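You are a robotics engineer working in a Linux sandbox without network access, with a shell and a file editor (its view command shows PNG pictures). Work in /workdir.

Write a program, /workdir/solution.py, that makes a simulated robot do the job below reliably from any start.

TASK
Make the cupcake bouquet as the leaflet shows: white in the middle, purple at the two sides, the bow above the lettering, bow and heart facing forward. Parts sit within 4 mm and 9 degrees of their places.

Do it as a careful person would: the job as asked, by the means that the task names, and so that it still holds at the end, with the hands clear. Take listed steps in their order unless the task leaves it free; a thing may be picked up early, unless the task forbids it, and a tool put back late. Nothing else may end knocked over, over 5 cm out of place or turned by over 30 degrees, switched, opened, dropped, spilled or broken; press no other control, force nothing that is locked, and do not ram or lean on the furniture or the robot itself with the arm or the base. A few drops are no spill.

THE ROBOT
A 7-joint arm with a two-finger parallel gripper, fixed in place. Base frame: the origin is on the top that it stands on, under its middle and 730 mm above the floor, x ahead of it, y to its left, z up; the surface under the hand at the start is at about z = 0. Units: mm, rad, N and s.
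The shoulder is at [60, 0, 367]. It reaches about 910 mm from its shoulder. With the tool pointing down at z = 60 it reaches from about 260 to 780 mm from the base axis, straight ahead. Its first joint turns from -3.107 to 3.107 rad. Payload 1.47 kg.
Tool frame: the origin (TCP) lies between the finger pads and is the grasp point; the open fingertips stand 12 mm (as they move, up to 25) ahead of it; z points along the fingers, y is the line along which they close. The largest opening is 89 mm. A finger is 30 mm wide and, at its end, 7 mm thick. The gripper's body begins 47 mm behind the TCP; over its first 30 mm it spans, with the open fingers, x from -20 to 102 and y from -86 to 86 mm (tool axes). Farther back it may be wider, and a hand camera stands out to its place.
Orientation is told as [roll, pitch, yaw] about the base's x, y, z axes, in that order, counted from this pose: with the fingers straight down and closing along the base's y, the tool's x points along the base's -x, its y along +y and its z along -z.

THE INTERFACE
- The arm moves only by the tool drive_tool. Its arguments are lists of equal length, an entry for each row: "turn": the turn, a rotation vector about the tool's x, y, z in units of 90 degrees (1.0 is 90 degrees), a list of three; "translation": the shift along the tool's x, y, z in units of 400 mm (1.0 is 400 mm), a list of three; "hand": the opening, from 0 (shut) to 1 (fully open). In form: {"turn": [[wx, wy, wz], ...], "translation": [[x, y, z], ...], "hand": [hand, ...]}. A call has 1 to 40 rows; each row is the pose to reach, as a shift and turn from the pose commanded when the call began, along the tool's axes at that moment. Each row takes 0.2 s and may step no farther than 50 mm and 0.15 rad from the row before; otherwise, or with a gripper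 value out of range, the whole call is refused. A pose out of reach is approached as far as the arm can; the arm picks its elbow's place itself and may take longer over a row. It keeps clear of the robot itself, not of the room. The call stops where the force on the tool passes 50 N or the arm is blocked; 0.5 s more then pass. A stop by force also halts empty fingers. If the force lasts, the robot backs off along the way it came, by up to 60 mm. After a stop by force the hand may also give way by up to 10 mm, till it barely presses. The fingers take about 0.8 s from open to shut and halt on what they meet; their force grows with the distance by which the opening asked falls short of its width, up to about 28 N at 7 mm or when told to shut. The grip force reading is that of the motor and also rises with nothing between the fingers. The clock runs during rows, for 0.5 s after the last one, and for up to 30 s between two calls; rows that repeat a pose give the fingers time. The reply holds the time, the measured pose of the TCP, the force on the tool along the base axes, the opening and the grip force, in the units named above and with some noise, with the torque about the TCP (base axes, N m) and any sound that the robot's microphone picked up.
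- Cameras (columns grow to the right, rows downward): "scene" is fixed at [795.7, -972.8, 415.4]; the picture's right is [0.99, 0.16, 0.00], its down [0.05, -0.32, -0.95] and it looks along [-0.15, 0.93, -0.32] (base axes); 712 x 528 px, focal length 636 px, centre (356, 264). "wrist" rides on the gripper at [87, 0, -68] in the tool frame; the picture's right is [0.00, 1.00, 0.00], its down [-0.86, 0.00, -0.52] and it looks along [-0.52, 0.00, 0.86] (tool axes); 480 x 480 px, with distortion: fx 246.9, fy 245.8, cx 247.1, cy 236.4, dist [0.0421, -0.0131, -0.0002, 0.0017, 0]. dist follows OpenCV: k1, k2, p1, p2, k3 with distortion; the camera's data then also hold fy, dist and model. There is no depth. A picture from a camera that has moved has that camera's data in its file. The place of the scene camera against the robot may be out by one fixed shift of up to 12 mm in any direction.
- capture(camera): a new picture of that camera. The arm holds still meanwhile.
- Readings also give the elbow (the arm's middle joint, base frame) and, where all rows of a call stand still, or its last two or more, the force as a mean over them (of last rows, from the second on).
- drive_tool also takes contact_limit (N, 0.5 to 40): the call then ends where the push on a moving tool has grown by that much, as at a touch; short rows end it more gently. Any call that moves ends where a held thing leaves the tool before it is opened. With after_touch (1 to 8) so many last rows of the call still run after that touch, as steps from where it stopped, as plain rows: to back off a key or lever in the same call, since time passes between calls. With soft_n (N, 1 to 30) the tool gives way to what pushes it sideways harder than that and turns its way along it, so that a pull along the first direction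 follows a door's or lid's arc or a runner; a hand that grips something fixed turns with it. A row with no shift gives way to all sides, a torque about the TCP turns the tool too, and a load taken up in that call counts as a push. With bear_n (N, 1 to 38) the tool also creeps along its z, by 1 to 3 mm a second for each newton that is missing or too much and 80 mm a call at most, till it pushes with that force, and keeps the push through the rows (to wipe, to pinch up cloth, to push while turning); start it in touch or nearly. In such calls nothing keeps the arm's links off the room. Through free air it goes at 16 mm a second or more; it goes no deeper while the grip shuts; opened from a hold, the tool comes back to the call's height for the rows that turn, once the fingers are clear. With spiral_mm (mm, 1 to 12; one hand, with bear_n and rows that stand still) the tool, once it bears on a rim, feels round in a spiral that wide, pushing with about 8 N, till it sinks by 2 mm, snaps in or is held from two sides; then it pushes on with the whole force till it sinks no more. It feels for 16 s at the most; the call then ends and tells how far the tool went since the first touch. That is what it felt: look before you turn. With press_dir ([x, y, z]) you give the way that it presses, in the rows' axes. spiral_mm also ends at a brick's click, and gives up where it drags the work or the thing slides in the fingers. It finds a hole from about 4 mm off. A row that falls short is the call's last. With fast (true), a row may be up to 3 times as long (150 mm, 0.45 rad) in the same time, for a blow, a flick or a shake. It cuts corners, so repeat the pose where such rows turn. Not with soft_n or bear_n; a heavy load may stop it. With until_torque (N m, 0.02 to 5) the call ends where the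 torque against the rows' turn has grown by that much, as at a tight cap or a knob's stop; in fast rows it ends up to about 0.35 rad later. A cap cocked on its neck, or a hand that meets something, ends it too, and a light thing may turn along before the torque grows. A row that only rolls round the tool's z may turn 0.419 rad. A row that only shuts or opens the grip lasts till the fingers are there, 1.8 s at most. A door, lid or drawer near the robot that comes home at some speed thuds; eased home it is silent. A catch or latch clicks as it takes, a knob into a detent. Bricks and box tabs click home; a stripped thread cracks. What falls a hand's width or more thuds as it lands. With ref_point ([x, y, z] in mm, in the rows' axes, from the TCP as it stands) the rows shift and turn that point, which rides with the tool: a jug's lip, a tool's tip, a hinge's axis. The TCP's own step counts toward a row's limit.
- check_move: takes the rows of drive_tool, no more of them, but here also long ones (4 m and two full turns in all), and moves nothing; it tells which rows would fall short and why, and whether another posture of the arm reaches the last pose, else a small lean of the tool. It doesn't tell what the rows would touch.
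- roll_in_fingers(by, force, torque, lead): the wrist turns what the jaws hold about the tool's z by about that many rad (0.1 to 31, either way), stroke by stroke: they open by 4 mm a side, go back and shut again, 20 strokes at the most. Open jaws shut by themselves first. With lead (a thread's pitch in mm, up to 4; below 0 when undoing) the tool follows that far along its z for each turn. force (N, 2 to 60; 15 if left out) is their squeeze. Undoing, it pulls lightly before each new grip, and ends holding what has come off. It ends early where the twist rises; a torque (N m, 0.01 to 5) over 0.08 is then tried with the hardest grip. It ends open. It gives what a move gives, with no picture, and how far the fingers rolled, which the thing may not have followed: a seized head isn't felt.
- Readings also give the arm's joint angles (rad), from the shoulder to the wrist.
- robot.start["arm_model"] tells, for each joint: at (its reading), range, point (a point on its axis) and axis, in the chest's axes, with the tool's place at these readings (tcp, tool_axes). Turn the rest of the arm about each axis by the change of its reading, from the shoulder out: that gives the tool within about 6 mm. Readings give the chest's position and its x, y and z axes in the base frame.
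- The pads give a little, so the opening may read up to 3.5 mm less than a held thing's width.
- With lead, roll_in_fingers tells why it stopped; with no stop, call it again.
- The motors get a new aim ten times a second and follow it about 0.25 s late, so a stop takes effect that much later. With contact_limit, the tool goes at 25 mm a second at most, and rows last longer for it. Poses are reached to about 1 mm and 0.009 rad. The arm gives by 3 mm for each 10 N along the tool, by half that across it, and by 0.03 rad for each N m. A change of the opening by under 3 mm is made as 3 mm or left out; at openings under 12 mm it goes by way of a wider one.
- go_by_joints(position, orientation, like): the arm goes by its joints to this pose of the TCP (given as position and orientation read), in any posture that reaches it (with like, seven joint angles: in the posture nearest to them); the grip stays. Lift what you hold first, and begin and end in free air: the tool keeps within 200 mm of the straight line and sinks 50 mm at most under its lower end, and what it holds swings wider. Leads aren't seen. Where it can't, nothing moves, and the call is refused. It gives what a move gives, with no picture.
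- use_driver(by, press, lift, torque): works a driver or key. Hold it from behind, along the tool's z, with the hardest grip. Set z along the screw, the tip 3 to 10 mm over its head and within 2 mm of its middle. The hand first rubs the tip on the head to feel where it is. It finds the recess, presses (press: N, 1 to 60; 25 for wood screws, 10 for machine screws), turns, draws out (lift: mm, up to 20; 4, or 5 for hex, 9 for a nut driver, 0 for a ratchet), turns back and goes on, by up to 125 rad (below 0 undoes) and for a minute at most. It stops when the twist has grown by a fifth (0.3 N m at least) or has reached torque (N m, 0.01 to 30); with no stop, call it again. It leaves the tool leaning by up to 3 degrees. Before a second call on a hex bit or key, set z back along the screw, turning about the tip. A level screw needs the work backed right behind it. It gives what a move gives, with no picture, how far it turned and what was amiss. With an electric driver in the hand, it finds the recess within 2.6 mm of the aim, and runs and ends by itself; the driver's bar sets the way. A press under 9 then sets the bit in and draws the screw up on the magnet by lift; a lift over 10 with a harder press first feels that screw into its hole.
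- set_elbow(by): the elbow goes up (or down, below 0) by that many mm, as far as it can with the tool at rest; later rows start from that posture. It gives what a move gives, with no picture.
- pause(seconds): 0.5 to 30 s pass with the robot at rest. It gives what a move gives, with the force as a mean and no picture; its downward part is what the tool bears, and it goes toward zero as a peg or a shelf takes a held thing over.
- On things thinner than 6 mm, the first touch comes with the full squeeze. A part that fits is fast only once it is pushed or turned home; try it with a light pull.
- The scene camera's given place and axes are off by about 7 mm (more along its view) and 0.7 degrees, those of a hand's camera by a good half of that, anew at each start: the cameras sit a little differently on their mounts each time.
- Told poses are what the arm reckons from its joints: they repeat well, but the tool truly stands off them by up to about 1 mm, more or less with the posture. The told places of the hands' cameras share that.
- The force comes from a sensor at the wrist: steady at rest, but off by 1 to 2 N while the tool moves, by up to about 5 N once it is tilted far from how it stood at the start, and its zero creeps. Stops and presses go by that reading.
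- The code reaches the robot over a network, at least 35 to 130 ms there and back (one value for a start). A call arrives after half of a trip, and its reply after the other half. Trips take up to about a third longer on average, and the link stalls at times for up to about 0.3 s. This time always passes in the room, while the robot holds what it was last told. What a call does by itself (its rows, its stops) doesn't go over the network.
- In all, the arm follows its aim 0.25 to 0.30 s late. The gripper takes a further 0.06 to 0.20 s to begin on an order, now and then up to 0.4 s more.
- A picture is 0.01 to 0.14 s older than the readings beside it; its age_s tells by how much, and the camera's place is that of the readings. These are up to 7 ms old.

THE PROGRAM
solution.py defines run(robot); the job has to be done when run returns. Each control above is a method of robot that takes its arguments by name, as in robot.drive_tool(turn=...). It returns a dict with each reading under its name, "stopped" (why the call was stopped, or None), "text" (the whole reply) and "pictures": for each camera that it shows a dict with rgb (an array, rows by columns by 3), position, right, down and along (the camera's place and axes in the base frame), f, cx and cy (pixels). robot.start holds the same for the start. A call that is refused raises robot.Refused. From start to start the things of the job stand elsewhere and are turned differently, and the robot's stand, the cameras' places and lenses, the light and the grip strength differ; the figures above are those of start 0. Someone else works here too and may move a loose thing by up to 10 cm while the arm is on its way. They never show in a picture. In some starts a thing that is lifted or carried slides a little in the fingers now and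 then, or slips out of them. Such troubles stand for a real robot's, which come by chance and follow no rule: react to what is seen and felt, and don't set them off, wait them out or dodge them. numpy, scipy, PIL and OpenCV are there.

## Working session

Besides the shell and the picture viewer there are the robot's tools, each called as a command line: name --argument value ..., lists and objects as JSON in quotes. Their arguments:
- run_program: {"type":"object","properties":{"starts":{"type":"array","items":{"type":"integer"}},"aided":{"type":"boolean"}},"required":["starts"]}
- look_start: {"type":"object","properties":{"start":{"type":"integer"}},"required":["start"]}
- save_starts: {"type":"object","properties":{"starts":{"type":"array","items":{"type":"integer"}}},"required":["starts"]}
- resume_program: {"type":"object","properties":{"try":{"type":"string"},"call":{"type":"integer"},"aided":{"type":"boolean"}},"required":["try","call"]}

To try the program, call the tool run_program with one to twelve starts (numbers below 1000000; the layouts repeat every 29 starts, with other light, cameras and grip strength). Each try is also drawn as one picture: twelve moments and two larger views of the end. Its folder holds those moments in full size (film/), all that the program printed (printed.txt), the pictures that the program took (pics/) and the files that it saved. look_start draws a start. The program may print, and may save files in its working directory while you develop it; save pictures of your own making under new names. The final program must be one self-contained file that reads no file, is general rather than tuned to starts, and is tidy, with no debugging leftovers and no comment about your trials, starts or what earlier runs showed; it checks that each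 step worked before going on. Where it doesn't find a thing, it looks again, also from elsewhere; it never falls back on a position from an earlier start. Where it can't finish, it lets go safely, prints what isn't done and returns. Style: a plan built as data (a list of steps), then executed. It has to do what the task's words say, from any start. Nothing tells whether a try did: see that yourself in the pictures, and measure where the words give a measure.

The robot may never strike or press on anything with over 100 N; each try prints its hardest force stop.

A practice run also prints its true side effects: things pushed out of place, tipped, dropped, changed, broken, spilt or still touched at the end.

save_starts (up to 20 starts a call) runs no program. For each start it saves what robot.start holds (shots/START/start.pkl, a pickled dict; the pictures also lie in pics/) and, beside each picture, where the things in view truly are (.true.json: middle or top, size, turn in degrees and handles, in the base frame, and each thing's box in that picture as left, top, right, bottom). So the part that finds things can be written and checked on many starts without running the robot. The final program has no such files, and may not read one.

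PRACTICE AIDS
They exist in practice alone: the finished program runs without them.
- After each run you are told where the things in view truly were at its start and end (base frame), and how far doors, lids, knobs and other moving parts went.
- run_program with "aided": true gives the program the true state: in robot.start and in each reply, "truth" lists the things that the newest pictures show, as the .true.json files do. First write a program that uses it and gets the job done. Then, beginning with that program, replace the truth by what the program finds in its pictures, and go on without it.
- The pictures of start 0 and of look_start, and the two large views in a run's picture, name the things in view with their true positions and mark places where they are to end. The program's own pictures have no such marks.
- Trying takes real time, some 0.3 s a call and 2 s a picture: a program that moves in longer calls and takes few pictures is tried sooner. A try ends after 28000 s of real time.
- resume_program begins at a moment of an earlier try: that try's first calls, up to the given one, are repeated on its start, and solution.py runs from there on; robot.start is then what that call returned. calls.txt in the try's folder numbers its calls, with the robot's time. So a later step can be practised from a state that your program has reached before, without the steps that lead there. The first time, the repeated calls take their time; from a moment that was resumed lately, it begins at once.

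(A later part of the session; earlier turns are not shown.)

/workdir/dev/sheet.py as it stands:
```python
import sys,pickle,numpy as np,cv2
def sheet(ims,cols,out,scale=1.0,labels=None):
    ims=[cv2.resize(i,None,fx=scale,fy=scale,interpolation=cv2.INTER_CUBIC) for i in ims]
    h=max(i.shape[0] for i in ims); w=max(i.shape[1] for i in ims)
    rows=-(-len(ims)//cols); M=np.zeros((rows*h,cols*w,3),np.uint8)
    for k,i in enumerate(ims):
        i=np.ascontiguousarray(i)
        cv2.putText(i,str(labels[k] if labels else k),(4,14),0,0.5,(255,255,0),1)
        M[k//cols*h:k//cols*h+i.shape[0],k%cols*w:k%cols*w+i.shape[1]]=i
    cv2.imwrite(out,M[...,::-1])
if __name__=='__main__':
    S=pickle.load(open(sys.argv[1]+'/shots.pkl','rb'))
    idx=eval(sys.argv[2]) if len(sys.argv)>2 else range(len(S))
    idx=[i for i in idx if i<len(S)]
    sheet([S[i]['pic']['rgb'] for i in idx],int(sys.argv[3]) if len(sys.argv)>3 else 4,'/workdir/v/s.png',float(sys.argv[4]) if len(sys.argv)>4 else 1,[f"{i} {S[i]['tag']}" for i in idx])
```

run_program --starts '[107,108,109,110,111,112,113,114,115,116,117,118]'

```text
start 107: the program ran to its end; ended at 635 s after 444 calls; force stops 0; side effects: none; picture: runs/057_start107/film.png
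truly, at the start (base frame, mm): bouquet pot middle [397.0, -415.0, 59.0], turned 174.0 degrees; green stem cup middle [706.0, -145.0, 19.0], turned 74.0 degrees; green stem cup middle [690.0, -281.0, 29.0], turned -180.0 degrees; green stem cup middle [690.0, -355.0, 29.0], turned -180.0 degrees; green stem cup middle [620.0, -281.0, 29.0], turned -180.0 degrees; green stem cup middle [550.0, -281.0, 29.0], turned -180.0 degrees; green stem cup middle [565.0, -448.0, 19.0], turned 165.0 degrees; green stem cup middle [590.0, -545.0, 19.0], turned 88.0 degrees; white rose cupcake middle [125.0, -267.0, 28.0], turned 98.0 degrees; purple rose cupcake middle [124.0, -494.0, 24.0], turned -72.0 degrees; pink rose cupcake middle [194.0, -257.0, 28.0], turned -168.0 degrees; pink rose cupcake middle [-50.0, -343.0, 27.0], turned 100.0 degrees; purple rose cupcake middle [204.0, -330.0, 28.0], turned -74.0 degrees; pink rose cupcake middle [55.0, -277.0, 28.0], turned -27.0 degrees; pink rose cupcake middle [221.0, -517.0, 24.0], turned 120.0 degrees; pink bow pick middle [760.0, -355.0, 55.0], turned -180.0 degrees
truly, at the end (base frame, mm): bouquet pot middle [397.0, -415.0, 59.0], turned 174.0 degrees; green stem cup middle [423.0, -479.0, 99.0], turned 49.0 degrees; green stem cup middle [436.0, -365.0, 99.0], turned -141.0 degrees; green stem cup middle [370.0, -358.0, 99.0], turned 9.0 degrees; green stem cup middle [331.0, -411.0, 99.0], turned 129.0 degrees; green stem cup middle [463.0, -426.0, 99.0], turned 108.0 degrees; green stem cup middle [357.0, -472.0, 99.0], turned 146.0 degrees; green stem cup middle [396.0, -419.0, 117.0], turned 34.0 degrees; white rose cupcake middle [396.0, -419.0, 145.0], turned 118.0 degrees; purple rose cupcake middle [317.0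, -410.0, 124.0], turned -70.0 degrees; pink rose cupcake middle [443.0, -354.0, 124.0], turned -173.0 degrees; pink rose cupcake middle [350.0, -484.0, 124.0], turned 163.0 degrees; purple rose cupcake middle [476.0, -427.0, 124.0], turned 75.0 degrees; pink rose cupcake middle [364.0, -346.0, 124.0], turned 68.0 degrees; pink rose cupcake middle [428.0, -492.0, 124.0], turned -88.0 degrees; pink bow pick middle [406.0, -322.0, 112.0], turned 174.0 degrees

start 108: the program ran to its end; ended at 684 s after 466 calls; force stops 0; side effects: none; picture: runs/057_start108/film.png
truly, at the start (base frame, mm): bouquet pot middle [373.0, -149.0, 59.0], turned -87.0 degrees; green stem cup middle [787.0, -200.0, 27.0], turned 149.0 degrees; green stem cup middle [660.0, -188.0, 20.0], turned 170.0 degrees; green stem cup middle [662.0, -289.0, 29.0], turned 176.0 degrees; green stem cup middle [598.0, -12.0, 19.0], turned 5.0 degrees; green stem cup middle [544.0, -101.0, 19.0], turned -162.0 degrees; green stem cup middle [522.0, -280.0, 29.0], turned 176.0 degrees; green stem cup middle [592.0, -285.0, 29.0], turned 176.0 degrees; white rose cupcake middle [170.0, -186.0, 28.0], turned 90.0 degrees; purple rose cupcake middle [78.0, -310.0, 26.0], turned 39.0 degrees; pink rose cupcake middle [240.0, -186.0, 28.0], turned -176.0 degrees; pink rose cupcake middle [-59.0, -242.0, 24.0], turned 111.0 degrees; purple rose cupcake middle [240.0, -260.0, 28.0], turned -82.0 degrees; pink rose cupcake middle [100.0, -186.0, 28.0], turned -35.0 degrees; pink rose cupcake middle [246.0, -362.0, 24.0], turned -157.0 degrees; pink bow pick middle [732.0, -294.0, 55.0], turned 176.0 degrees
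truly, at the end (base frame, mm): bouquet pot middle [373.0, -149.0, 59.0], turned -87.0 degrees; green stem cup middle [320.0, -185.0, 99.0], turned -58.0 degrees; green stem cup middle [376.0, -149.0, 117.0], turned -133.0 degrees; green stem cup middle [317.0, -118.0, 99.0], turned -30.0 degrees; green stem cup middle [379.0, -215.0, 99.0], turned -50.0 degrees; green stem cup middle [373.0, -83.0, 99.0], turned -159.0 degrees; green stem cup middle [432.0, -113.0, 99.0], turned 149.0 degrees; green stem cup middle [435.0, -179.0, 99.0], turned -105.0 degrees; white rose cupcake middle [376.0, -148.0, 145.0], turned 121.0 degrees; purple rose cupcake middle [373.0, -69.0, 124.0], turned -155.0 degrees; pink rose cupcake middle [444.0, -106.0, 124.0], turned -76.0 degrees; pink rose cupcake middle [305.0, -111.0, 124.0], turned -162.0 degrees; purple rose cupcake middle [380.0, -229.0, 124.0], turned -33.0 degrees; pink rose cupcake middle [308.0, -191.0, 124.0], turned -45.0 degrees; pink rose cupcake middle [447.0, -186.0, 124.0], turned -148.0 degrees; pink bow pick middle [279.0, -153.0, 112.0], turned -88.0 degrees

start 109: the program ran to its end; ended at 627 s after 439 calls; force stops 0; side effects: none; picture: runs/057_start109/film.png
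truly, at the start (base frame, mm): bouquet pot middle [299.0, 33.0, 59.0], turned 49.0 degrees; green stem cup middle [530.0, 322.0, 19.0], turned 125.0 degrees; green stem cup middle [446.0, 275.0, 19.0], turned -161.0 degrees; green stem cup middle [598.0, 166.0, 29.0], turned -135.0 degrees; green stem cup middle [496.0, 169.0, 29.0], turned -135.0 degrees; green stem cup middle [446.0, 119.0, 29.0], turned -135.0 degrees; green stem cup middle [568.0, -128.0, 19.0], turned -24.0 degrees; green stem cup middle [548.0, 117.0, 29.0], turned -135.0 degrees; white rose cupcake middle [150.0, -155.0, 28.0], turned 137.0 degrees; purple rose cupcake middle [271.0, -399.0, 24.0], turned -48.0 degrees; pink rose cupcake middle [198.0, -104.0, 28.0], turned -129.0 degrees; pink rose cupcake middle [54.0, -256.0, 28.0], turned -82.0 degrees; purple rose cupcake middle [394.0, -193.0, 24.0], turned 149.0 degrees; pink rose cupcake middle [102.0, -206.0, 28.0], turned 12.0 degrees; pink rose cupcake middle [296.0, -297.0, 24.0], turned 53.0 degrees; pink bow pick middle [647.0, 216.0, 55.0], turned -135.0 degrees
truly, at the end (base frame, mm): bouquet pot middle [370.0, 7.0, 59.0], turned 42.0 degrees; green stem cup middle [353.0, 74.0, 99.0], turned 157.0 degrees; green stem cup middle [318.0, -36.0, 99.0], turned 124.0 degrees; green stem cup middle [382.0, -56.0, 99.0], turned 176.0 degrees; green stem cup middle [304.0, 29.0, 99.0], turned -54.0 degrees; green stem cup middle [417.0, 54.0, 99.0], turned -175.0 degrees; green stem cup middle [431.0, -11.0, 99.0], turned 58.0 degrees; green stem cup middle [368.0, 9.0, 117.0], turned -56.0 degrees; white rose cupcake middle [368.0, 9.0, 145.0], turned 177.0 degrees; purple rose cupcake middle [427.0, 63.0, 124.0], turned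 21.0 degrees; pink rose cupcake middle [444.0, -15.0, 124.0], turned -51.0 degrees; pink rose cupcake middle [291.0, 34.0, 124.0], turned 58.0 degrees; purple rose cupcake middle [308.0, -45.0, 124.0], turned 116.0 degrees; pink rose cupcake middle [384.0, -69.0, 124.0], turned 100.0 degrees; pink rose cupcake middle [350.0, 87.0, 124.0], turned -170.0 degrees; pink bow pick middle [432.0, -63.0, 112.0], turned 42.0 degrees

start 110: the program ran to its end; ended at 672 s after 445 calls; force stops 0; side effects: none; picture: runs/057_start110/film.png
truly, at the start (base frame, mm): bouquet pot middle [395.0, 50.0, 59.0], turned 131.0 degrees; green stem cup middle [718.0, 309.0, 27.0], turned 92.0 degrees; green stem cup middle [616.0, 218.0, 29.0], turned -135.0 degrees; green stem cup middle [706.0, -72.0, 19.0], turned 96.0 degrees; green stem cup middle [566.0, 169.0, 29.0], turned -135.0 degrees; green stem cup middle [517.0, 119.0, 29.0], turned -135.0 degrees; green stem cup middle [582.0, -13.0, 19.0], turned -170.0 degrees; green stem cup middle [707.0, 46.0, 19.0], turned 141.0 degrees; white rose cupcake middle [186.0, -133.0, 28.0], turned 132.0 degrees; purple rose cupcake middle [256.0, -347.0, 24.0], turned 15.0 degrees; pink rose cupcake middle [291.0, -99.0, 28.0], turned 23.0 degrees; pink rose cupcake middle [81.0, -289.0, 27.0], turned -29.0 degrees; purple rose cupcake middle [342.0, -163.0, 26.0], turned -21.0 degrees; pink rose cupcake middle [133.0, -179.0, 28.0], turned 7.0 degrees; pink rose cupcake middle [291.0, -264.0, 24.0], turned 56.0 degrees; pink bow pick middle [718.0, 216.0, 55.0], turned -135.0 degrees
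truly, at the end (base frame, mm): bouquet pot middle [395.0, 50.0, 59.0], turned 132.0 degrees; green stem cup middle [393.0, 48.0, 117.0], turned -31.0 degrees; green stem cup middle [413.0, 111.0, 99.0], turned 174.0 degrees; green stem cup middle [458.0, 61.0, 99.0], turned 153.0 degrees; green stem cup middle [327.0, 35.0, 99.0], turned -138.0 degrees; green stem cup middle [349.0, 98.0, 99.0], turned -171.0 degrees; green stem cup middle [371.0, -15.0, 99.0], turned -144.0 degrees; green stem cup middle [436.0, -2.0, 99.0], turned 113.0 degrees; white rose cupcake middle [394.0, 49.0, 145.0], turned -170.0 degrees; purple rose cupcake middle [340.0, 109.0, 124.0], turned 78.0 degrees; pink rose cupcake middle [313.0, 33.0, 124.0], turned 86.0 degrees; pink rose cupcake middle [367.0, -28.0, 124.0], turned 24.0 degrees; purple rose cupcake middle [445.0, -12.0, 124.0], turned 26.0 degrees; pink rose cupcake middle [418.0, 124.0, 124.0], turned 94.0 degrees; pink rose cupcake middle [471.0, 63.0, 124.0], turned 53.0 degrees; pink bow pick middle [465.0, 112.0, 112.0], turned 132.0 degrees

start 111: the program ran to its end; ended at 622 s after 450 calls; force stops 0; side effects: none; picture: runs/057_start111/film.png
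truly, at the start (base frame, mm): bouquet pot middle [298.0, 211.0, 59.0], turned -96.0 degrees; green stem cup middle [124.0, 502.0, 19.0], turned 87.0 degrees; green stem cup middle [102.0, 370.0, 19.0], turned -91.0 degrees; green stem cup middle [405.0, 522.0, 29.0], turned -89.0 degrees; green stem cup middle [332.0, 452.0, 29.0], turned -89.0 degrees; green stem cup middle [102.0, 275.0, 19.0], turned -91.0 degrees; green stem cup middle [407.0, 382.0, 29.0], turned -89.0 degrees; green stem cup middle [406.0, 452.0, 29.0], turned -89.0 degrees; white rose cupcake middle [234.0, -39.0, 28.0], turned 177.0 degrees; purple rose cupcake middle [404.0, -108.0, 24.0], turned 10.0 degrees; pink rose cupcake middle [237.0, 31.0, 28.0], turned -89.0 degrees; pink rose cupcake middle [272.0, -234.0, 26.0], turned 172.0 degrees; purple rose cupcake middle [361.0, 55.0, 26.0], turned 73.0 degrees; pink rose cupcake middle [230.0, -108.0, 28.0], turned 52.0 degrees; pink rose cupcake middle [439.0, -29.0, 24.0], turned 80.0 degrees; pink bow pick middle [405.0, 592.0, 55.0], turned -89.0 degrees
truly, at the end (base frame, mm): bouquet pot middle [298.0, 211.0, 59.0], turned -96.0 degrees; green stem cup middle [355.0, 172.0, 99.0], turned 24.0 degrees; green stem cup middle [302.0, 211.0, 117.0], turned -116.0 degrees; green stem cup middle [248.0, 250.0, 99.0], turned -101.0 degrees; green stem cup middle [362.0, 238.0, 99.0], turned -39.0 degrees; green stem cup middle [241.0, 184.0, 99.0], turned -69.0 degrees; green stem cup middle [295.0, 145.0, 99.0], turned 175.0 degrees; green stem cup middle [309.0, 277.0, 99.0], turned -40.0 degrees; white rose cupcake middle [302.0, 212.0, 145.0], turned -126.0 degrees; purple rose cupcake middle [293.0, 131.0, 124.0], turned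 56.0 degrees; pink rose cupcake middle [228.0, 178.0, 124.0], turned 38.0 degrees; pink rose cupcake middle [375.0, 243.0, 124.0], turned -53.0 degrees; purple rose cupcake middle [310.0, 290.0, 124.0], turned 99.0 degrees; pink rose cupcake middle [237.0, 259.0, 124.0], turned 123.0 degrees; pink rose cupcake middle [366.0, 163.0, 124.0], turned 158.0 degrees; pink bow pick middle [205.0, 221.0, 112.0], turned -96.0 degrees

start 112: the program ran to its end; ended at 649 s after 440 calls; force stops 0; side effects: none; picture: runs/057_start112/film.png
truly, at the start (base frame, mm): bouquet pot middle [297.0, -334.0, 59.0], turned -179.0 degrees; green stem cup middle [284.0, 151.0, 27.0], turned -6.0 degrees; green stem cup middle [196.0, 68.0, 19.0], turned 2.0 degrees; green stem cup middle [396.0, 27.0, 29.0], turned -79.0 degrees; green stem cup middle [110.0, -159.0, 19.0], turned 45.0 degrees; green stem cup middle [194.0, -172.0, 19.0], turned -3.0 degrees; green stem cup middle [458.0, -253.0, 19.0], turned 76.0 degrees; green stem cup middle [409.0, -42.0, 29.0], turned -79.0 degrees; white rose cupcake middle [208.0, -537.0, 28.0], turned 169.0 degrees; purple rose cupcake middle [384.0, -603.0, 24.0], turned -96.0 degrees; pink rose cupcake middle [221.0, -469.0, 28.0], turned -97.0 degrees; pink rose cupcake middle [217.0, -730.0, 26.0], turned 79.0 degrees; purple rose cupcake middle [383.0, -520.0, 24.0], turned -90.0 degrees; pink rose cupcake middle [194.0, -606.0, 28.0], turned 44.0 degrees; pink rose cupcake middle [280.0, -552.0, 28.0], turned 91.0 degrees; pink bow pick middle [383.0, 96.0, 55.0], turned -79.0 degrees
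truly, at the end (base frame, mm): bouquet pot middle [297.0, -334.0, 59.0], turned -179.0 degrees; green stem cup middle [363.0, -336.0, 99.0], turned -138.0 degrees; green stem cup middle [297.0, -338.0, 117.0], turned -115.0 degrees; green stem cup middle [331.0, -394.0, 99.0], turned -27.0 degrees; green stem cup middle [263.0, -280.0, 99.0], turned 143.0 degrees; green stem cup middle [329.0, -279.0, 99.0], turned -58.0 degrees; green stem cup middle [230.0, -338.0, 99.0], turned 33.0 degrees; green stem cup middle [265.0, -395.0, 99.0], turned -61.0 degrees; white rose cupcake middle [298.0, -337.0, 145.0], turned 169.0 degrees; purple rose cupcake middle [217.0, -338.0, 124.0], turned -106.0 degrees; pink rose cupcake middle [338.0, -406.0, 124.0], turned -44.0 degrees; pink rose cupcake middle [256.0, -269.0, 124.0], turned -65.0 degrees; purple rose cupcake middle [376.0, -335.0, 124.0], turned -57.0 degrees; pink rose cupcake middle [258.0, -407.0, 124.0], turned 13.0 degrees; pink rose cupcake middle [336.0, -268.0, 124.0], turned 97.0 degrees; pink bow pick middle [296.0, -240.0, 112.0], turned -180.0 degrees

start 113: the program ran to its end; ended at 739 s after 501 calls; force stops 0; side effects: none; picture: runs/057_start113/film.png
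truly, at the start (base frame, mm): bouquet pot middle [330.0, 131.0, 59.0], turned -39.0 degrees; green stem cup middle [554.0, 430.0, 19.0], turned -167.0 degrees; green stem cup middle [662.0, 304.0, 29.0], turned -152.0 degrees; green stem cup middle [696.0, 239.0, 29.0], turned -152.0 degrees; green stem cup middle [464.0, 318.0, 19.0], turned -33.0 degrees; green stem cup middle [508.0, 123.0, 19.0], turned 42.0 degrees; green stem cup middle [572.0, 173.0, 29.0], turned -152.0 degrees; green stem cup middle [634.0, 206.0, 29.0], turned -152.0 degrees; white rose cupcake middle [227.0, -123.0, 28.0], turned 137.0 degrees; purple rose cupcake middle [212.0, -269.0, 28.0], turned 172.0 degrees; pink rose cupcake middle [275.0, -72.0, 28.0], turned -129.0 degrees; pink rose cupcake middle [131.0, -225.0, 28.0], turned -82.0 degrees; purple rose cupcake middle [402.0, -27.0, 24.0], turned 89.0 degrees; pink rose cupcake middle [179.0, -174.0, 28.0], turned 12.0 degrees; pink rose cupcake middle [385.0, -137.0, 26.0], turned 169.0 degrees; pink bow pick middle [758.0, 271.0, 55.0], turned -152.0 degrees
truly, at the end (base frame, mm): bouquet pot middle [330.0, 131.0, 59.0], turned -39.0 degrees; green stem cup middle [383.0, 92.0, 99.0], turned 123.0 degrees; green stem cup middle [270.0, 110.0, 99.0], turned 163.0 degrees; green stem cup middle [332.0, 133.0, 117.0], turned 97.0 degrees; green stem cup middle [342.0, 199.0, 99.0], turned -68.0 degrees; green stem cup middle [280.0, 176.0, 99.0], turned 65.0 degrees; green stem cup middle [394.0, 157.0, 99.0], turned -87.0 degrees; green stem cup middle [321.0, 68.0, 99.0], turned 134.0 degrees; white rose cupcake middle [333.0, 133.0, 145.0], turned -156.0 degrees; purple rose cupcake middle [270.0, 184.0, 124.0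], turned -90.0 degrees; pink rose cupcake middle [406.0, 162.0, 124.0], turned -110.0 degrees; pink rose cupcake middle [257.0, 106.0, 124.0], turned 60.0 degrees; purple rose cupcake middle [393.0, 83.0, 124.0], turned 150.0 degrees; pink rose cupcake middle [318.0, 55.0, 124.0], turned 84.0 degrees; pink rose cupcake middle [345.0, 213.0, 124.0], turned -177.0 degrees; pink bow pick middle [270.0, 58.0, 112.0], turned -39.0 degrees

start 114: the program ran to its end; ended at 965 s after 670 calls; force stops 0; side effects: none; picture: runs/057_start114/film.png
truly, at the start (base frame, mm): bouquet pot middle [455.0, -124.0, 59.0], turned 148.0 degrees; green stem cup middle [169.0, -4.0, 19.0], turned -71.0 degrees; green stem cup middle [297.0, 215.0, 29.0], turned -58.0 degrees; green stem cup middle [360.0, 254.0, 29.0], turned -58.0 degrees; green stem cup middle [248.0, 44.0, 19.0], turned 40.0 degrees; green stem cup middle [333.0, 4.0, 19.0], turned -37.0 degrees; green stem cup middle [492.0, 142.0, 15.0], turned -157.0 degrees; green stem cup middle [397.0, 195.0, 29.0], turned -58.0 degrees; white rose cupcake middle [595.0, -325.0, 28.0], turned -131.0 degrees; purple rose cupcake middle [697.0, -316.0, 28.0], turned -84.0 degrees; pink rose cupcake middle [543.0, -279.0, 28.0], turned -37.0 degrees; pink rose cupcake middle [701.0, -417.0, 28.0], turned 10.0 degrees; purple rose cupcake middle [663.0, -140.0, 24.0], turned 128.0 degrees; pink rose cupcake middle [648.0, -371.0, 28.0], turned 104.0 degrees; pink rose cupcake middle [763.0, -177.0, 24.0], turned 27.0 degrees; pink bow pick middle [323.0, 314.0, 55.0], turned -58.0 degrees
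truly, at the end (base frame, mm): bouquet pot middle [455.0, -124.0, 59.0], turned 148.0 degrees; green stem cup middle [453.0, -126.0, 117.0], turned -90.0 degrees; green stem cup middle [510.0, -161.0, 99.0], turned -94.0 degrees; green stem cup middle [451.0, -192.0, 99.0], turned -73.0 degrees; green stem cup middle [455.0, -60.0, 99.0], turned 18.0 degrees; green stem cup middle [397.0, -91.0, 99.0], turned -2.0 degrees; green stem cup middle [511.0, -95.0, 99.0], turned 146.0 degrees; green stem cup middle [395.0, -158.0, 99.0], turned -88.0 degrees; white rose cupcake middle [604.0, -292.0, 25.0], turned -151.0 degrees; purple rose cupcake middle [385.0, -83.0, 124.0], turned 42.0 degrees; pink rose cupcake middle [452.0, -205.0, 125.0], turned -71.0 degrees; pink rose cupcake middle [456.0, -47.0, 124.0], turned 135.0 degrees; purple rose cupcake middle [522.0, -168.0, 124.0], turned 128.0 degrees; pink rose cupcake middle [382.0, -165.0, 124.0], turned -74.0 degrees; pink rose cupcake middle [524.0, -88.0, 124.0], turned 44.0 degrees; pink bow pick middle [323.0, 314.0, 55.0], turned -58.0 degrees
Stopped because no white cupcake was found. Not done: white cupcake (middle), heart (back), bow (front).

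start 115: the program ran to its end; ended at 745 s after 491 calls; force stops 0; side effects: none; picture: runs/057_start115/film.png
truly, at the start (base frame, mm): bouquet pot middle [440.0, 197.0, 59.0], turned -1.0 degrees; green stem cup middle [321.0, 643.0, 27.0], turned 22.0 degrees; green stem cup middle [390.0, 530.0, 29.0], turned -82.0 degrees; green stem cup middle [326.0, 451.0, 29.0], turned -82.0 degrees; green stem cup middle [201.0, 214.0, 19.0], turned -147.0 degrees; green stem cup middle [409.0, 392.0, 29.0], turned -82.0 degrees; green stem cup middle [400.0, 461.0, 29.0], turned -82.0 degrees; white rose cupcake middle [181.0, -57.0, 28.0], turned -169.0 degrees; purple rose cupcake middle [499.0, -147.0, 24.0], turned 149.0 degrees; pink rose cupcake middle [168.0, 12.0, 28.0], turned -75.0 degrees; pink rose cupcake middle [208.0, -194.0, 28.0], turned -28.0 degrees; purple rose cupcake middle [441.0, 43.0, 24.0], turned -48.0 degrees; pink rose cupcake middle [194.0, -125.0, 28.0], turned 66.0 degrees; pink rose cupcake middle [266.0, -86.0, 28.0], turned 178.0 degrees; pink bow pick middle [381.0, 600.0, 55.0], turned -82.0 degrees; red heart pick middle [371.0, 674.0, 76.0], turned -82.0 degrees
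truly, at the end (base frame, mm): bouquet pot middle [441.0, 197.0, 59.0], turned -1.0 degrees; green stem cup middle [441.0, 200.0, 117.0], turned -11.0 degrees; green stem cup middle [406.0, 143.0, 99.0], turned 118.0 degrees; green stem cup middle [475.0, 257.0, 99.0], turned -178.0 degrees; green stem cup middle [374.0, 201.0, 99.0], turned -114.0 degrees; green stem cup middle [472.0, 142.0, 99.0], turned -152.0 degrees; green stem cup middle [507.0, 198.0, 99.0], turned -122.0 degrees; green stem cup middle [409.0, 258.0, 99.0], turned -95.0 degrees; white rose cupcake middle [440.0, 200.0, 145.0], turned -95.0 degrees; purple rose cupcake middle [521.0, 198.0, 124.0], turned 178.0 degrees; pink rose cupcake middle [478.0, 130.0, 124.0], turned -177.0 degrees; pink rose cupcake middle [403.0, 270.0, 124.0], turned 87.0 degrees; purple rose cupcake middle [360.0, 201.0, 124.0], turned 81.0 degrees; pink rose cupcake middle [398.0, 132.0, 124.0], turned 99.0 degrees; pink rose cupcake middle [482.0, 268.0, 124.0], turned 158.0 degrees; pink bow pick middle [439.0, 103.0, 112.0], turned -1.0 degrees

start 116: the program ran to its end; ended at 715 s after 489 calls; force stops 0; side effects: none; picture: runs/057_start116/film.png
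truly, at the start (base frame, mm): bouquet pot middle [533.0, -34.0, 59.0], turned -42.0 degrees; green stem cup middle [156.0, 225.0, 27.0], turned -65.0 degrees; green stem cup middle [195.0, 69.0, 19.0], turned 160.0 degrees; green stem cup middle [329.0, 173.0, 29.0], turned -45.0 degrees; green stem cup middle [264.0, 7.0, 19.0], turned 113.0 degrees; green stem cup middle [355.0, -27.0, 15.0], turned 151.0 degrees; green stem cup middle [601.0, 147.0, 19.0], turned 73.0 degrees; green stem cup middle [378.0, 124.0, 29.0], turned -45.0 degrees; white rose cupcake middle [616.0, -304.0, 28.0], turned -149.0 degrees; purple rose cupcake middle [760.0, -113.0, 24.0], turned 64.0 degrees; pink rose cupcake middle [580.0, -243.0, 28.0], turned -55.0 degrees; pink rose cupcake middle [792.0, -420.0, 26.0], turned -169.0 degrees; purple rose cupcake middle [650.0, -174.0, 28.0], turned 1.0 degrees; pink rose cupcake middle [652.0, -364.0, 28.0], turned 86.0 degrees; pink rose cupcake middle [680.0, -266.0, 28.0], turned 133.0 degrees; pink bow pick middle [279.0, 223.0, 55.0], turned -45.0 degrees
truly, at the end (base frame, mm): bouquet pot middle [533.0, -34.0, 59.0], turned -42.0 degrees; green stem cup middle [535.0, -31.0, 117.0], turned -157.0 degrees; green stem cup middle [472.0, -52.0, 99.0], turned -163.0 degrees; green stem cup middle [550.0, 33.0, 99.0], turned -48.0 degrees; green stem cup middle [486.0, 13.0, 99.0], turned 102.0 degrees; green stem cup middle [522.0, -97.0, 99.0], turned 136.0 degrees; green stem cup middle [585.0, -76.0, 99.0], turned 32.0 degrees; green stem cup middle [599.0, -11.0, 99.0], turned -101.0 degrees; white rose cupcake middle [537.0, -31.0, 145.0], turned 127.0 degrees; purple rose cupcake middle [595.0, -85.0, 124.0], turned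 44.0 degrees; pink rose cupcake middle [553.0, 46.0, 124.0], turned 3.0 degrees; pink rose cupcake middle [518.0, -110.0, 124.0], turned -92.0 degrees; purple rose cupcake middle [476.0, 22.0, 124.0], turned 90.0 degrees; pink rose cupcake middle [612.0, -7.0, 124.0], turned 135.0 degrees; pink rose cupcake middle [459.0, -56.0, 124.0], turned 69.0 degrees; pink bow pick middle [471.0, -104.0, 112.0], turned -42.0 degrees

start 117: the program ran to its end; ended at 606 s after 433 calls; force stops 0; side effects: none; picture: runs/057_start117/film.png
truly, at the start (base frame, mm): bouquet pot middle [382.0, -24.0, 59.0], turned -45.0 degrees; green stem cup middle [573.0, 358.0, 19.0], turned -8.0 degrees; green stem cup middle [421.0, 176.0, 19.0], turned 39.0 degrees; green stem cup middle [633.0, 131.0, 29.0], turned -135.0 degrees; green stem cup middle [531.0, 134.0, 29.0], turned -135.0 degrees; green stem cup middle [482.0, 84.0, 29.0], turned -135.0 degrees; green stem cup middle [604.0, -50.0, 19.0], turned -116.0 degrees; green stem cup middle [583.0, 81.0, 29.0], turned -135.0 degrees; white rose cupcake middle [135.0, -184.0, 28.0], turned 151.0 degrees; purple rose cupcake middle [160.0, -315.0, 28.0], turned -8.0 degrees; pink rose cupcake middle [169.0, -123.0, 28.0], turned -115.0 degrees; pink rose cupcake middle [67.0, -307.0, 28.0], turned -68.0 degrees; purple rose cupcake middle [430.0, -259.0, 24.0], turned -61.0 degrees; pink rose cupcake middle [101.0, -246.0, 28.0], turned 26.0 degrees; pink rose cupcake middle [200.0, -220.0, 28.0], turned 73.0 degrees; pink bow pick middle [682.0, 180.0, 55.0], turned -135.0 degrees
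truly, at the end (base frame, mm): bouquet pot middle [382.0, -24.0, 59.0], turned -45.0 degrees; green stem cup middle [448.0, -5.0, 99.0], turned -122.0 degrees; green stem cup middle [337.0, 25.0, 99.0], turned 67.0 degrees; green stem cup middle [385.0, -22.0, 117.0], turned -161.0 degrees; green stem cup middle [320.0, -39.0, 99.0], turned -143.0 degrees; green stem cup middle [431.0, -69.0, 99.0], turned -175.0 degrees; green stem cup middle [401.0, 42.0, 99.0], turned -137.0 degrees; green stem cup middle [367.0, -86.0, 99.0], turned 174.0 degrees; white rose cupcake middle [385.0, -21.0, 145.0], turned -120.0 degrees; purple rose cupcake middle [328.0, 35.0, 124.0], turned 76.0 degrees; pink rose cupcake middle [364.0, -99.0, 124.0], turned -141.0 degrees; pink rose cupcake middle [405.0, 55.0, 124.0], turned 23.0 degrees; purple rose cupcake middle [441.0, -78.0, 124.0], turned -76.0 degrees; pink rose cupcake middle [307.0, -42.0, 124.0], turned 78.0 degrees; pink rose cupcake middle [461.0, -1.0, 124.0], turned 81.0 degrees; pink bow pick middle [316.0, -90.0, 112.0], turned -45.0 degrees

start 118: the program ran to its end; ended at 717 s after 501 calls; force stops 0; side effects: none; picture: runs/057_start118/film.png
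truly, at the start (base frame, mm): bouquet pot middle [382.0, -235.0, 59.0], turned 3.0 degrees; green stem cup middle [830.0, -282.0, 27.0], turned -180.0 degrees; green stem cup middle [720.0, -234.0, 20.0], turned -59.0 degrees; green stem cup middle [562.0, -514.0, 19.0], turned -9.0 degrees; green stem cup middle [637.0, -256.0, 29.0], turned 174.0 degrees; green stem cup middle [536.0, -207.0, 19.0], turned -38.0 degrees; green stem cup middle [560.0, -323.0, 29.0], turned 174.0 degrees; green stem cup middle [568.0, -435.0, 19.0], turned 156.0 degrees; white rose cupcake middle [125.0, -209.0, 28.0], turned 112.0 degrees; purple rose cupcake middle [28.0, -427.0, 24.0], turned -106.0 degrees; pink rose cupcake middle [190.0, -183.0, 28.0], turned -154.0 degrees; pink rose cupcake middle [-5.0, -262.0, 28.0], turned -107.0 degrees; purple rose cupcake middle [218.0, -251.0, 28.0], turned -60.0 degrees; pink rose cupcake middle [60.0, -236.0, 28.0], turned -13.0 degrees; pink rose cupcake middle [153.0, -278.0, 28.0], turned 34.0 degrees; pink bow pick middle [769.0, -344.0, 55.0], turned 174.0 degrees
truly, at the end (base frame, mm): bouquet pot middle [382.0, -235.0, 59.0], turned 3.0 degrees; green stem cup middle [382.0, -232.0, 117.0], turned 77.0 degrees; green stem cup middle [418.0, -287.0, 99.0], turned -108.0 degrees; green stem cup middle [352.0, -291.0, 99.0], turned -19.0 degrees; green stem cup middle [316.0, -235.0, 99.0], turned 76.0 degrees; green stem cup middle [448.0, -228.0, 99.0], turned -28.0 degrees; green stem cup middle [346.0, -176.0, 99.0], turned -150.0 degrees; green stem cup middle [412.0, -173.0, 99.0], turned -171.0 degrees; white rose cupcake middle [383.0, -233.0, 145.0], turned 142.0 degrees; purple rose cupcake middle [302.0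, -236.0, 124.0], turned -18.0 degrees; pink rose cupcake middle [425.0, -298.0, 124.0], turned -161.0 degrees; pink rose cupcake middle [418.0, -161.0, 124.0], turned -18.0 degrees; purple rose cupcake middle [462.0, -228.0, 124.0], turned -14.0 degrees; pink rose cupcake middle [346.0, -303.0, 124.0], turned 79.0 degrees; pink rose cupcake middle [339.0, -164.0, 124.0], turned 89.0 degrees; pink bow pick middle [387.0, -329.0, 112.0], turned 3.0 degrees
```

```bash
cd /workdir && ls runs/057_start114 runs/057_start114/pics | tail -8; ls runs/057_start114/pics/*.png | wc -l; cat src/50_search.py | sed -n 1,135p
```

```text
713_wrist.json
713_wrist.png
715_wrist.json
715_wrist.png
717_wrist.json
717_wrist.png
719_wrist.json
719_wrist.png
262


# ---------------------------------------------------------------- finding things on the table

CELL = 5.0
GRID = np.stack(np.meshgrid(np.arange(-500, 1060, CELL), np.arange(-1060, 860, CELL)), -1)

DRAWINGS = [(-132, 187, 1), (5, 192, 0.7), (138, 190, 0.6),  # x, y, darkness
            (-134, 48, 0.35), (3, 57, 1), (138, 72, 1)]
Pattern = namedtuple('Pattern', 'colour size places')
FOIL_CASE = Pattern('golden', 60, [(0, 0, 12)])
PATTERNS = {  # the patches of colour by which each kind shows up from above
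    POT: [Pattern('leaf', 150, [(0, 0, 85)])],
    LEAFLET: [Pattern('leaf', 70, [apply(SHEET, (x, y, 0)) for x, y, darkness in DRAWINGS if darkness > 0.65])],
    RACK: [Pattern('wood', 110, [(x, y, 8) for x in (-135, -45, 45, 135) for y in (-35, 35)])],
    HEART: [Pattern('red', 35, [(0, 0, z)]) for z in (128, 10)],
    BOW: [Pattern('pink', 35, [(0, 0, z)]) for z in (88, 10)],
    PINK: [Pattern('pink', 50, [(0, 0, 36)]), FOIL_CASE],
    PURPLE: [Pattern('purple', 50, [(0, 0, 36)]), FOIL_CASE],
    WHITE: [FOIL_CASE, Pattern('white', 50, [(0, 0, 42)])],
    CUP: [Pattern('leaf', 50, [(0, 0, 28)])]}

RESTS = {  # the ways a part may stand or lie, the usual ones first: tilt in degrees, height of its middle
    CUP: [(0, 33), (45, 27), (90, 27), (135, 25), (180, 9)],
    HEART: [(0, 128), (90, 8)],
    BOW: [(0, 86), (90, 8)],
    **{kind: [(0, 30), (76, 24), (108, 24), (180, 20), (150, 21)] for kind in CUPCAKES}}
FLOORS = {CUP: (0, 10), HEART: (8, 8), BOW: (8, 8), **{kind: (0, 4) for kind in CUPCAKES}}  # on table, tray or rack

LOOSE = np.array([8, 8, 8, 0.25, 0.25, 0.25])
UPRIGHT = np.array([3, 3, 2, 0.004, 0.004, 0.05])
FLAT = np.array([15, 15, 0.5, 0.002, 0.002, 0.2])
SURE, LIKELY, FAINT = 0.6, 0.35, 0.24  # scores of evidence


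def consensus(views, colour, height):
    """For each cell of the grid, the share of the views that show the colour at this height."""
    coarse = cv2.resize(GRID, None, fx=0.25, fy=0.25, interpolation=cv2.INTER_AREA)
    points = np.dstack([coarse, np.full(coarse.shape[:2], height)])
    total, count = np.zeros((2,) + GRID.shape[:2], np.float32)
    for view in views:
        pixels = cv2.resize(view.project(points), GRID.shape[1::-1])
        seen = sample(view.free, pixels, smooth=False) > 0
        if seen.any():
            total[seen] += likeness(sample(view.rgb, pixels)[seen], colour)
            count += seen
    return total / np.maximum(count, 2)


def candidates(kind, views, known, count, floor=0):
    """Poses where the views hint at a thing of this kind, on the table or on a higher floor; the strongest first."""
    for colour, size, places in PATTERNS[kind]:
        under = POT if floor else None if colour == 'golden' else RACK
        rest = [view.without([thing for thing in known if thing.kind is not under]) for view in views]
        disc = cv2.getStructuringElement(cv2.MORPH_ELLIPSE, (2 * round(size / CELL) + 1,) * 2)
        patches = {}
        for z in {round(place[2], -1) for place in places}:
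            smooth = cv2.GaussianBlur(consensus(rest, colour, floor + z), (0, 0), size / CELL / 4)
            patches[z] = cv2.morphologyEx(smooth, cv2.MORPH_TOPHAT, disc)
        best, yaws = np.zeros((2,) + GRID.shape[:2], np.float32)
        for yaw in around(72 if len(places) > 1 else 1):
            shifts = -np.round(np.array(places) @ about(2, yaw).T / CELL).astype(int)
            score = np.mean([np.roll(patches[round(p[2], -1)], s[:2], (1, 0)) for p, s in zip(places, shifts)], 0)
            yaws[score > best] = yaw
            best = np.maximum(best, score)
        peaks = (best == cv2.dilate(best, np.ones((7, 7)))) & (best > 0.02) & (norm(GRID - SHOULDER[:2], axis=2) < 1000)
        for i in np.argsort(-best[peaks])[:count]:
            yield pose(np.r_[GRID[peaks][i], 0], about(2, yaws[peaks][i]))


def best_fit(starts, views, others, spread, reach, frame=None):
    fits = [fit(start, views, others, spread, reach, frame) for start in starts]
    return max(((thing, evidence(thing, views, others)) for thing in fits), key=lambda pair: pair[1])


def lowest(thing):
    return min(apply(thing.pose, part.points)[:, 2].min() for part in thing.kind.parts)


def resting(kind, middle, yaw, tilt):
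    return Thing(kind, pose(middle, about(2, yaw) @ about(0, tilt * DEG)) @ pose(-kind.middle))


def fallen(kind, place, views):
    """Guesses at a pick that lies or leans near a place: its head shows by its colour, its stick as a bright line."""
    def shown(images, blur, points):
        return sum(np.sqrt(sample(cv2.GaussianBlur(image * view.free, (0, 0), blur), view.project(points)))
                   for image, view in zip(images, views))

    colours = [likeness(view.rgb, kind.parts[1].colour) for view in views]
    lines = [cv2.morphologyEx(view.rgb.min(2), cv2.MORPH_TOPHAT, np.ones((13, 13))) for view in views]
    spots = place + block(range(-40, 41, 4), range(-40, 41, 4), range(0, 130, 4))
    head = spots[shown(colours, 8, spots).argmax()]
    axes = (about(2, around(120))[:, None] @ about(0, np.arange(20, 130, 3) * DEG) @ Z).reshape(-1, 3)
    sticks = head - axes[:, None] * np.linspace(28, kind.middle[2], 12)[:, None]
    flat = pose(head, axes_along(axes[shown(lines, 1.5, sticks).sum(1).argmax()], Z))
    return [Thing(kind, flat @ turn(2, roll) @ pose(-kind.middle)) for roll in around(12)[:6]]


def settle(kind, place, views, others, floor=0):
    """The way a part stands or lies near a place that suits the views best, with its score."""
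    best = None, 0
    for tilt, height in RESTS[kind]:
        middle = np.r_[place[:2], floor + height]
        seeing = sorted((view for view in views if view.shows(middle)), key=lambda view: norm(view.eye - middle))[:4]
        if not seeing:
            continue
        if kind in PICKS:
            starts = fallen(kind, middle, seeing) if tilt else [resting(kind, middle, yaw, 0) for yaw in around(16)[:8]]
        elif tilt % 180:
            starts = [resting(kind, middle, yaw, tilt) for yaw in around(8)]
        else:
            starts = [resting(kind, middle + shift, 0, tilt) for shift in [0, *lathe((10, 0), sides=6)]]
        colours = np.array([coverage(start, seeing, others)[0] for start in starts])
        for i in np.argsort(-colours)[:4]:
            if colours[i] > 0.25 and best[1] < SURE + (0.15 if tilt else 0):
                thing = fit(starts[i], seeing, others, LOOSE, 10)
                odd = np.interp(thing.tilt / DEG, (10, 30, 80, 130), (0, 0.03, 0.03, 0.15))
                score = evidence(thing, seeing, others) - odd
                if -6 < lowest(thing) - floor < 30 and score > best[1]:
                    best = thing, score
        if best[1] > SURE:
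            break
    return best


def orient_pot(pot, views, others):
    """Fits a pot of unknown yaw. Its round sockets repeat every 60 degrees, so all six turns are compared."""
    places = pot.pose, fit(pot, views, others, FLAT, 30).pose
    starts = [Thing(pot.kind, at @ turn(2, yaw)) for at in places for yaw in around(24)[:4]]
    pot, _ = best_fit(starts, views, others, FLAT, 12)
    turned = [Thing(pot.kind, pot.pose @ turn(2, yaw)) for yaw in around(6)]
    return best_fit([max(turned, key=lambda thing: evidence(thing, views, others))], views, others, FLAT, 4)
```

View /workdir/runs/057_start114/film.png

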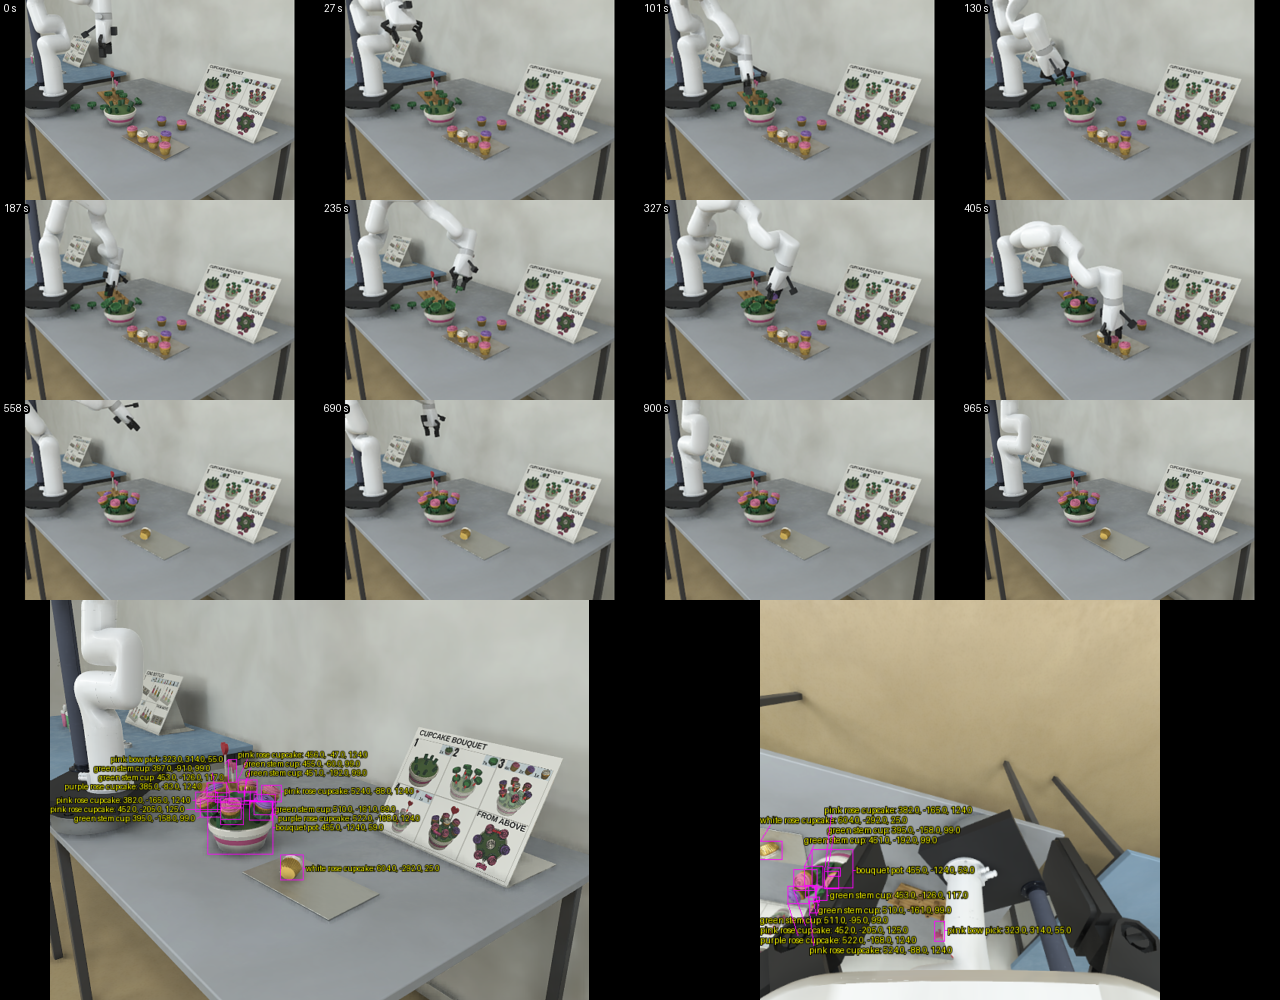

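```bash
cd /workdir && cat runs/057_start114/pics/719_wrist.json | tr -d ' \n' | cut -c1-500; echo; cat dev/load.py; sed -n '/^def find_fixture/,$p' src/50_search.py | sed -n '/^def find_parts/,$p'; ls runs/057_start114/pics/*_wrist.png | sed 's/.*pics.//; s/_wrist.png//' | tail -150 | head -30 | tr '\n' ' '
```

```text
{"position":[-161.8,-435.6,548.9],"right":[-0.8917,0.4527,-0.0021],"down":[0.4445,0.8746,-0.1938],"along":[-0.0858,-0.1737,-0.9811],"f":246.9,"cx":247.1,"cy":236.4,"fy":245.8,"dist":[0.0421,-0.0131,-0.0002,0.0017,0],"model":"radial","age_s":0.025}

import pickle,glob,cv2,numpy as np,sys,json,os
sys.path.insert(0,'/workdir/dev')
from sheet import sheet
np.set_printoptions(precision=2,suppress=True,linewidth=170)
def load(run):
    L=pickle.load(open(run+'/log.pkl','rb'))
    files={c:sorted(glob.glob(run+f'/pics/*_{c}.png'),key=lambda f:int(os.path.basename(f).split('_')[0])) for c in('wrist','scene')}
    for n,k,d in L:
        if isinstance(d,dict):
            for c,p in d.get('pictures',{}).items(): p['rgb']=cv2.imread(files[c].pop(0))[...,::-1].copy()
    return L
def shots(L): return [(d.get('tag',''),d['pictures']['wrist']) for n,k,d in L if isinstance(d,dict) and 'wrist' in d.get('pictures',{})]
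if __name__=='__main__':
    S=shots(load(sys.argv[1])); idx=[i for i in eval(sys.argv[2]) if i<len(S)]
    sheet([S[i][1]['rgb'] for i in idx],int(sys.argv[3]),'/workdir/v/s.png',float(sys.argv[4]),[f'{i%len(S)} {S[i][0]}' for i in idx])
def find_parts(kind, count, views, known):
    """Up to `count` loose parts of a kind."""
    sure, likely = [], []
    for at in candidates(kind, views, known, count + 5) if count else ():
        if len(sure) < count and all(norm((at[:3, 3] - thing.middle)[:2]) > 25 for thing in sure):
            thing, score = settle(kind, at[:3, 3], views, known + sure)
            if score > LIKELY and all(norm(thing.middle - other.middle) > 25 for other in sure):
                sure.append(thing) if score > SURE else likely.append((score, thing))
    for _, thing in sorted(likely, key=lambda pair: -pair[0]):
        if len(sure) < count and all(norm(thing.middle - other.middle) > 25 for other in sure):
            sure.append(thing)
    return sure
389 392 399 403 405 408 411 413 415 417 419 421 423 426 428 430 432 434 437 439 441 443 446 448 450 452 454 456 458 460 
```

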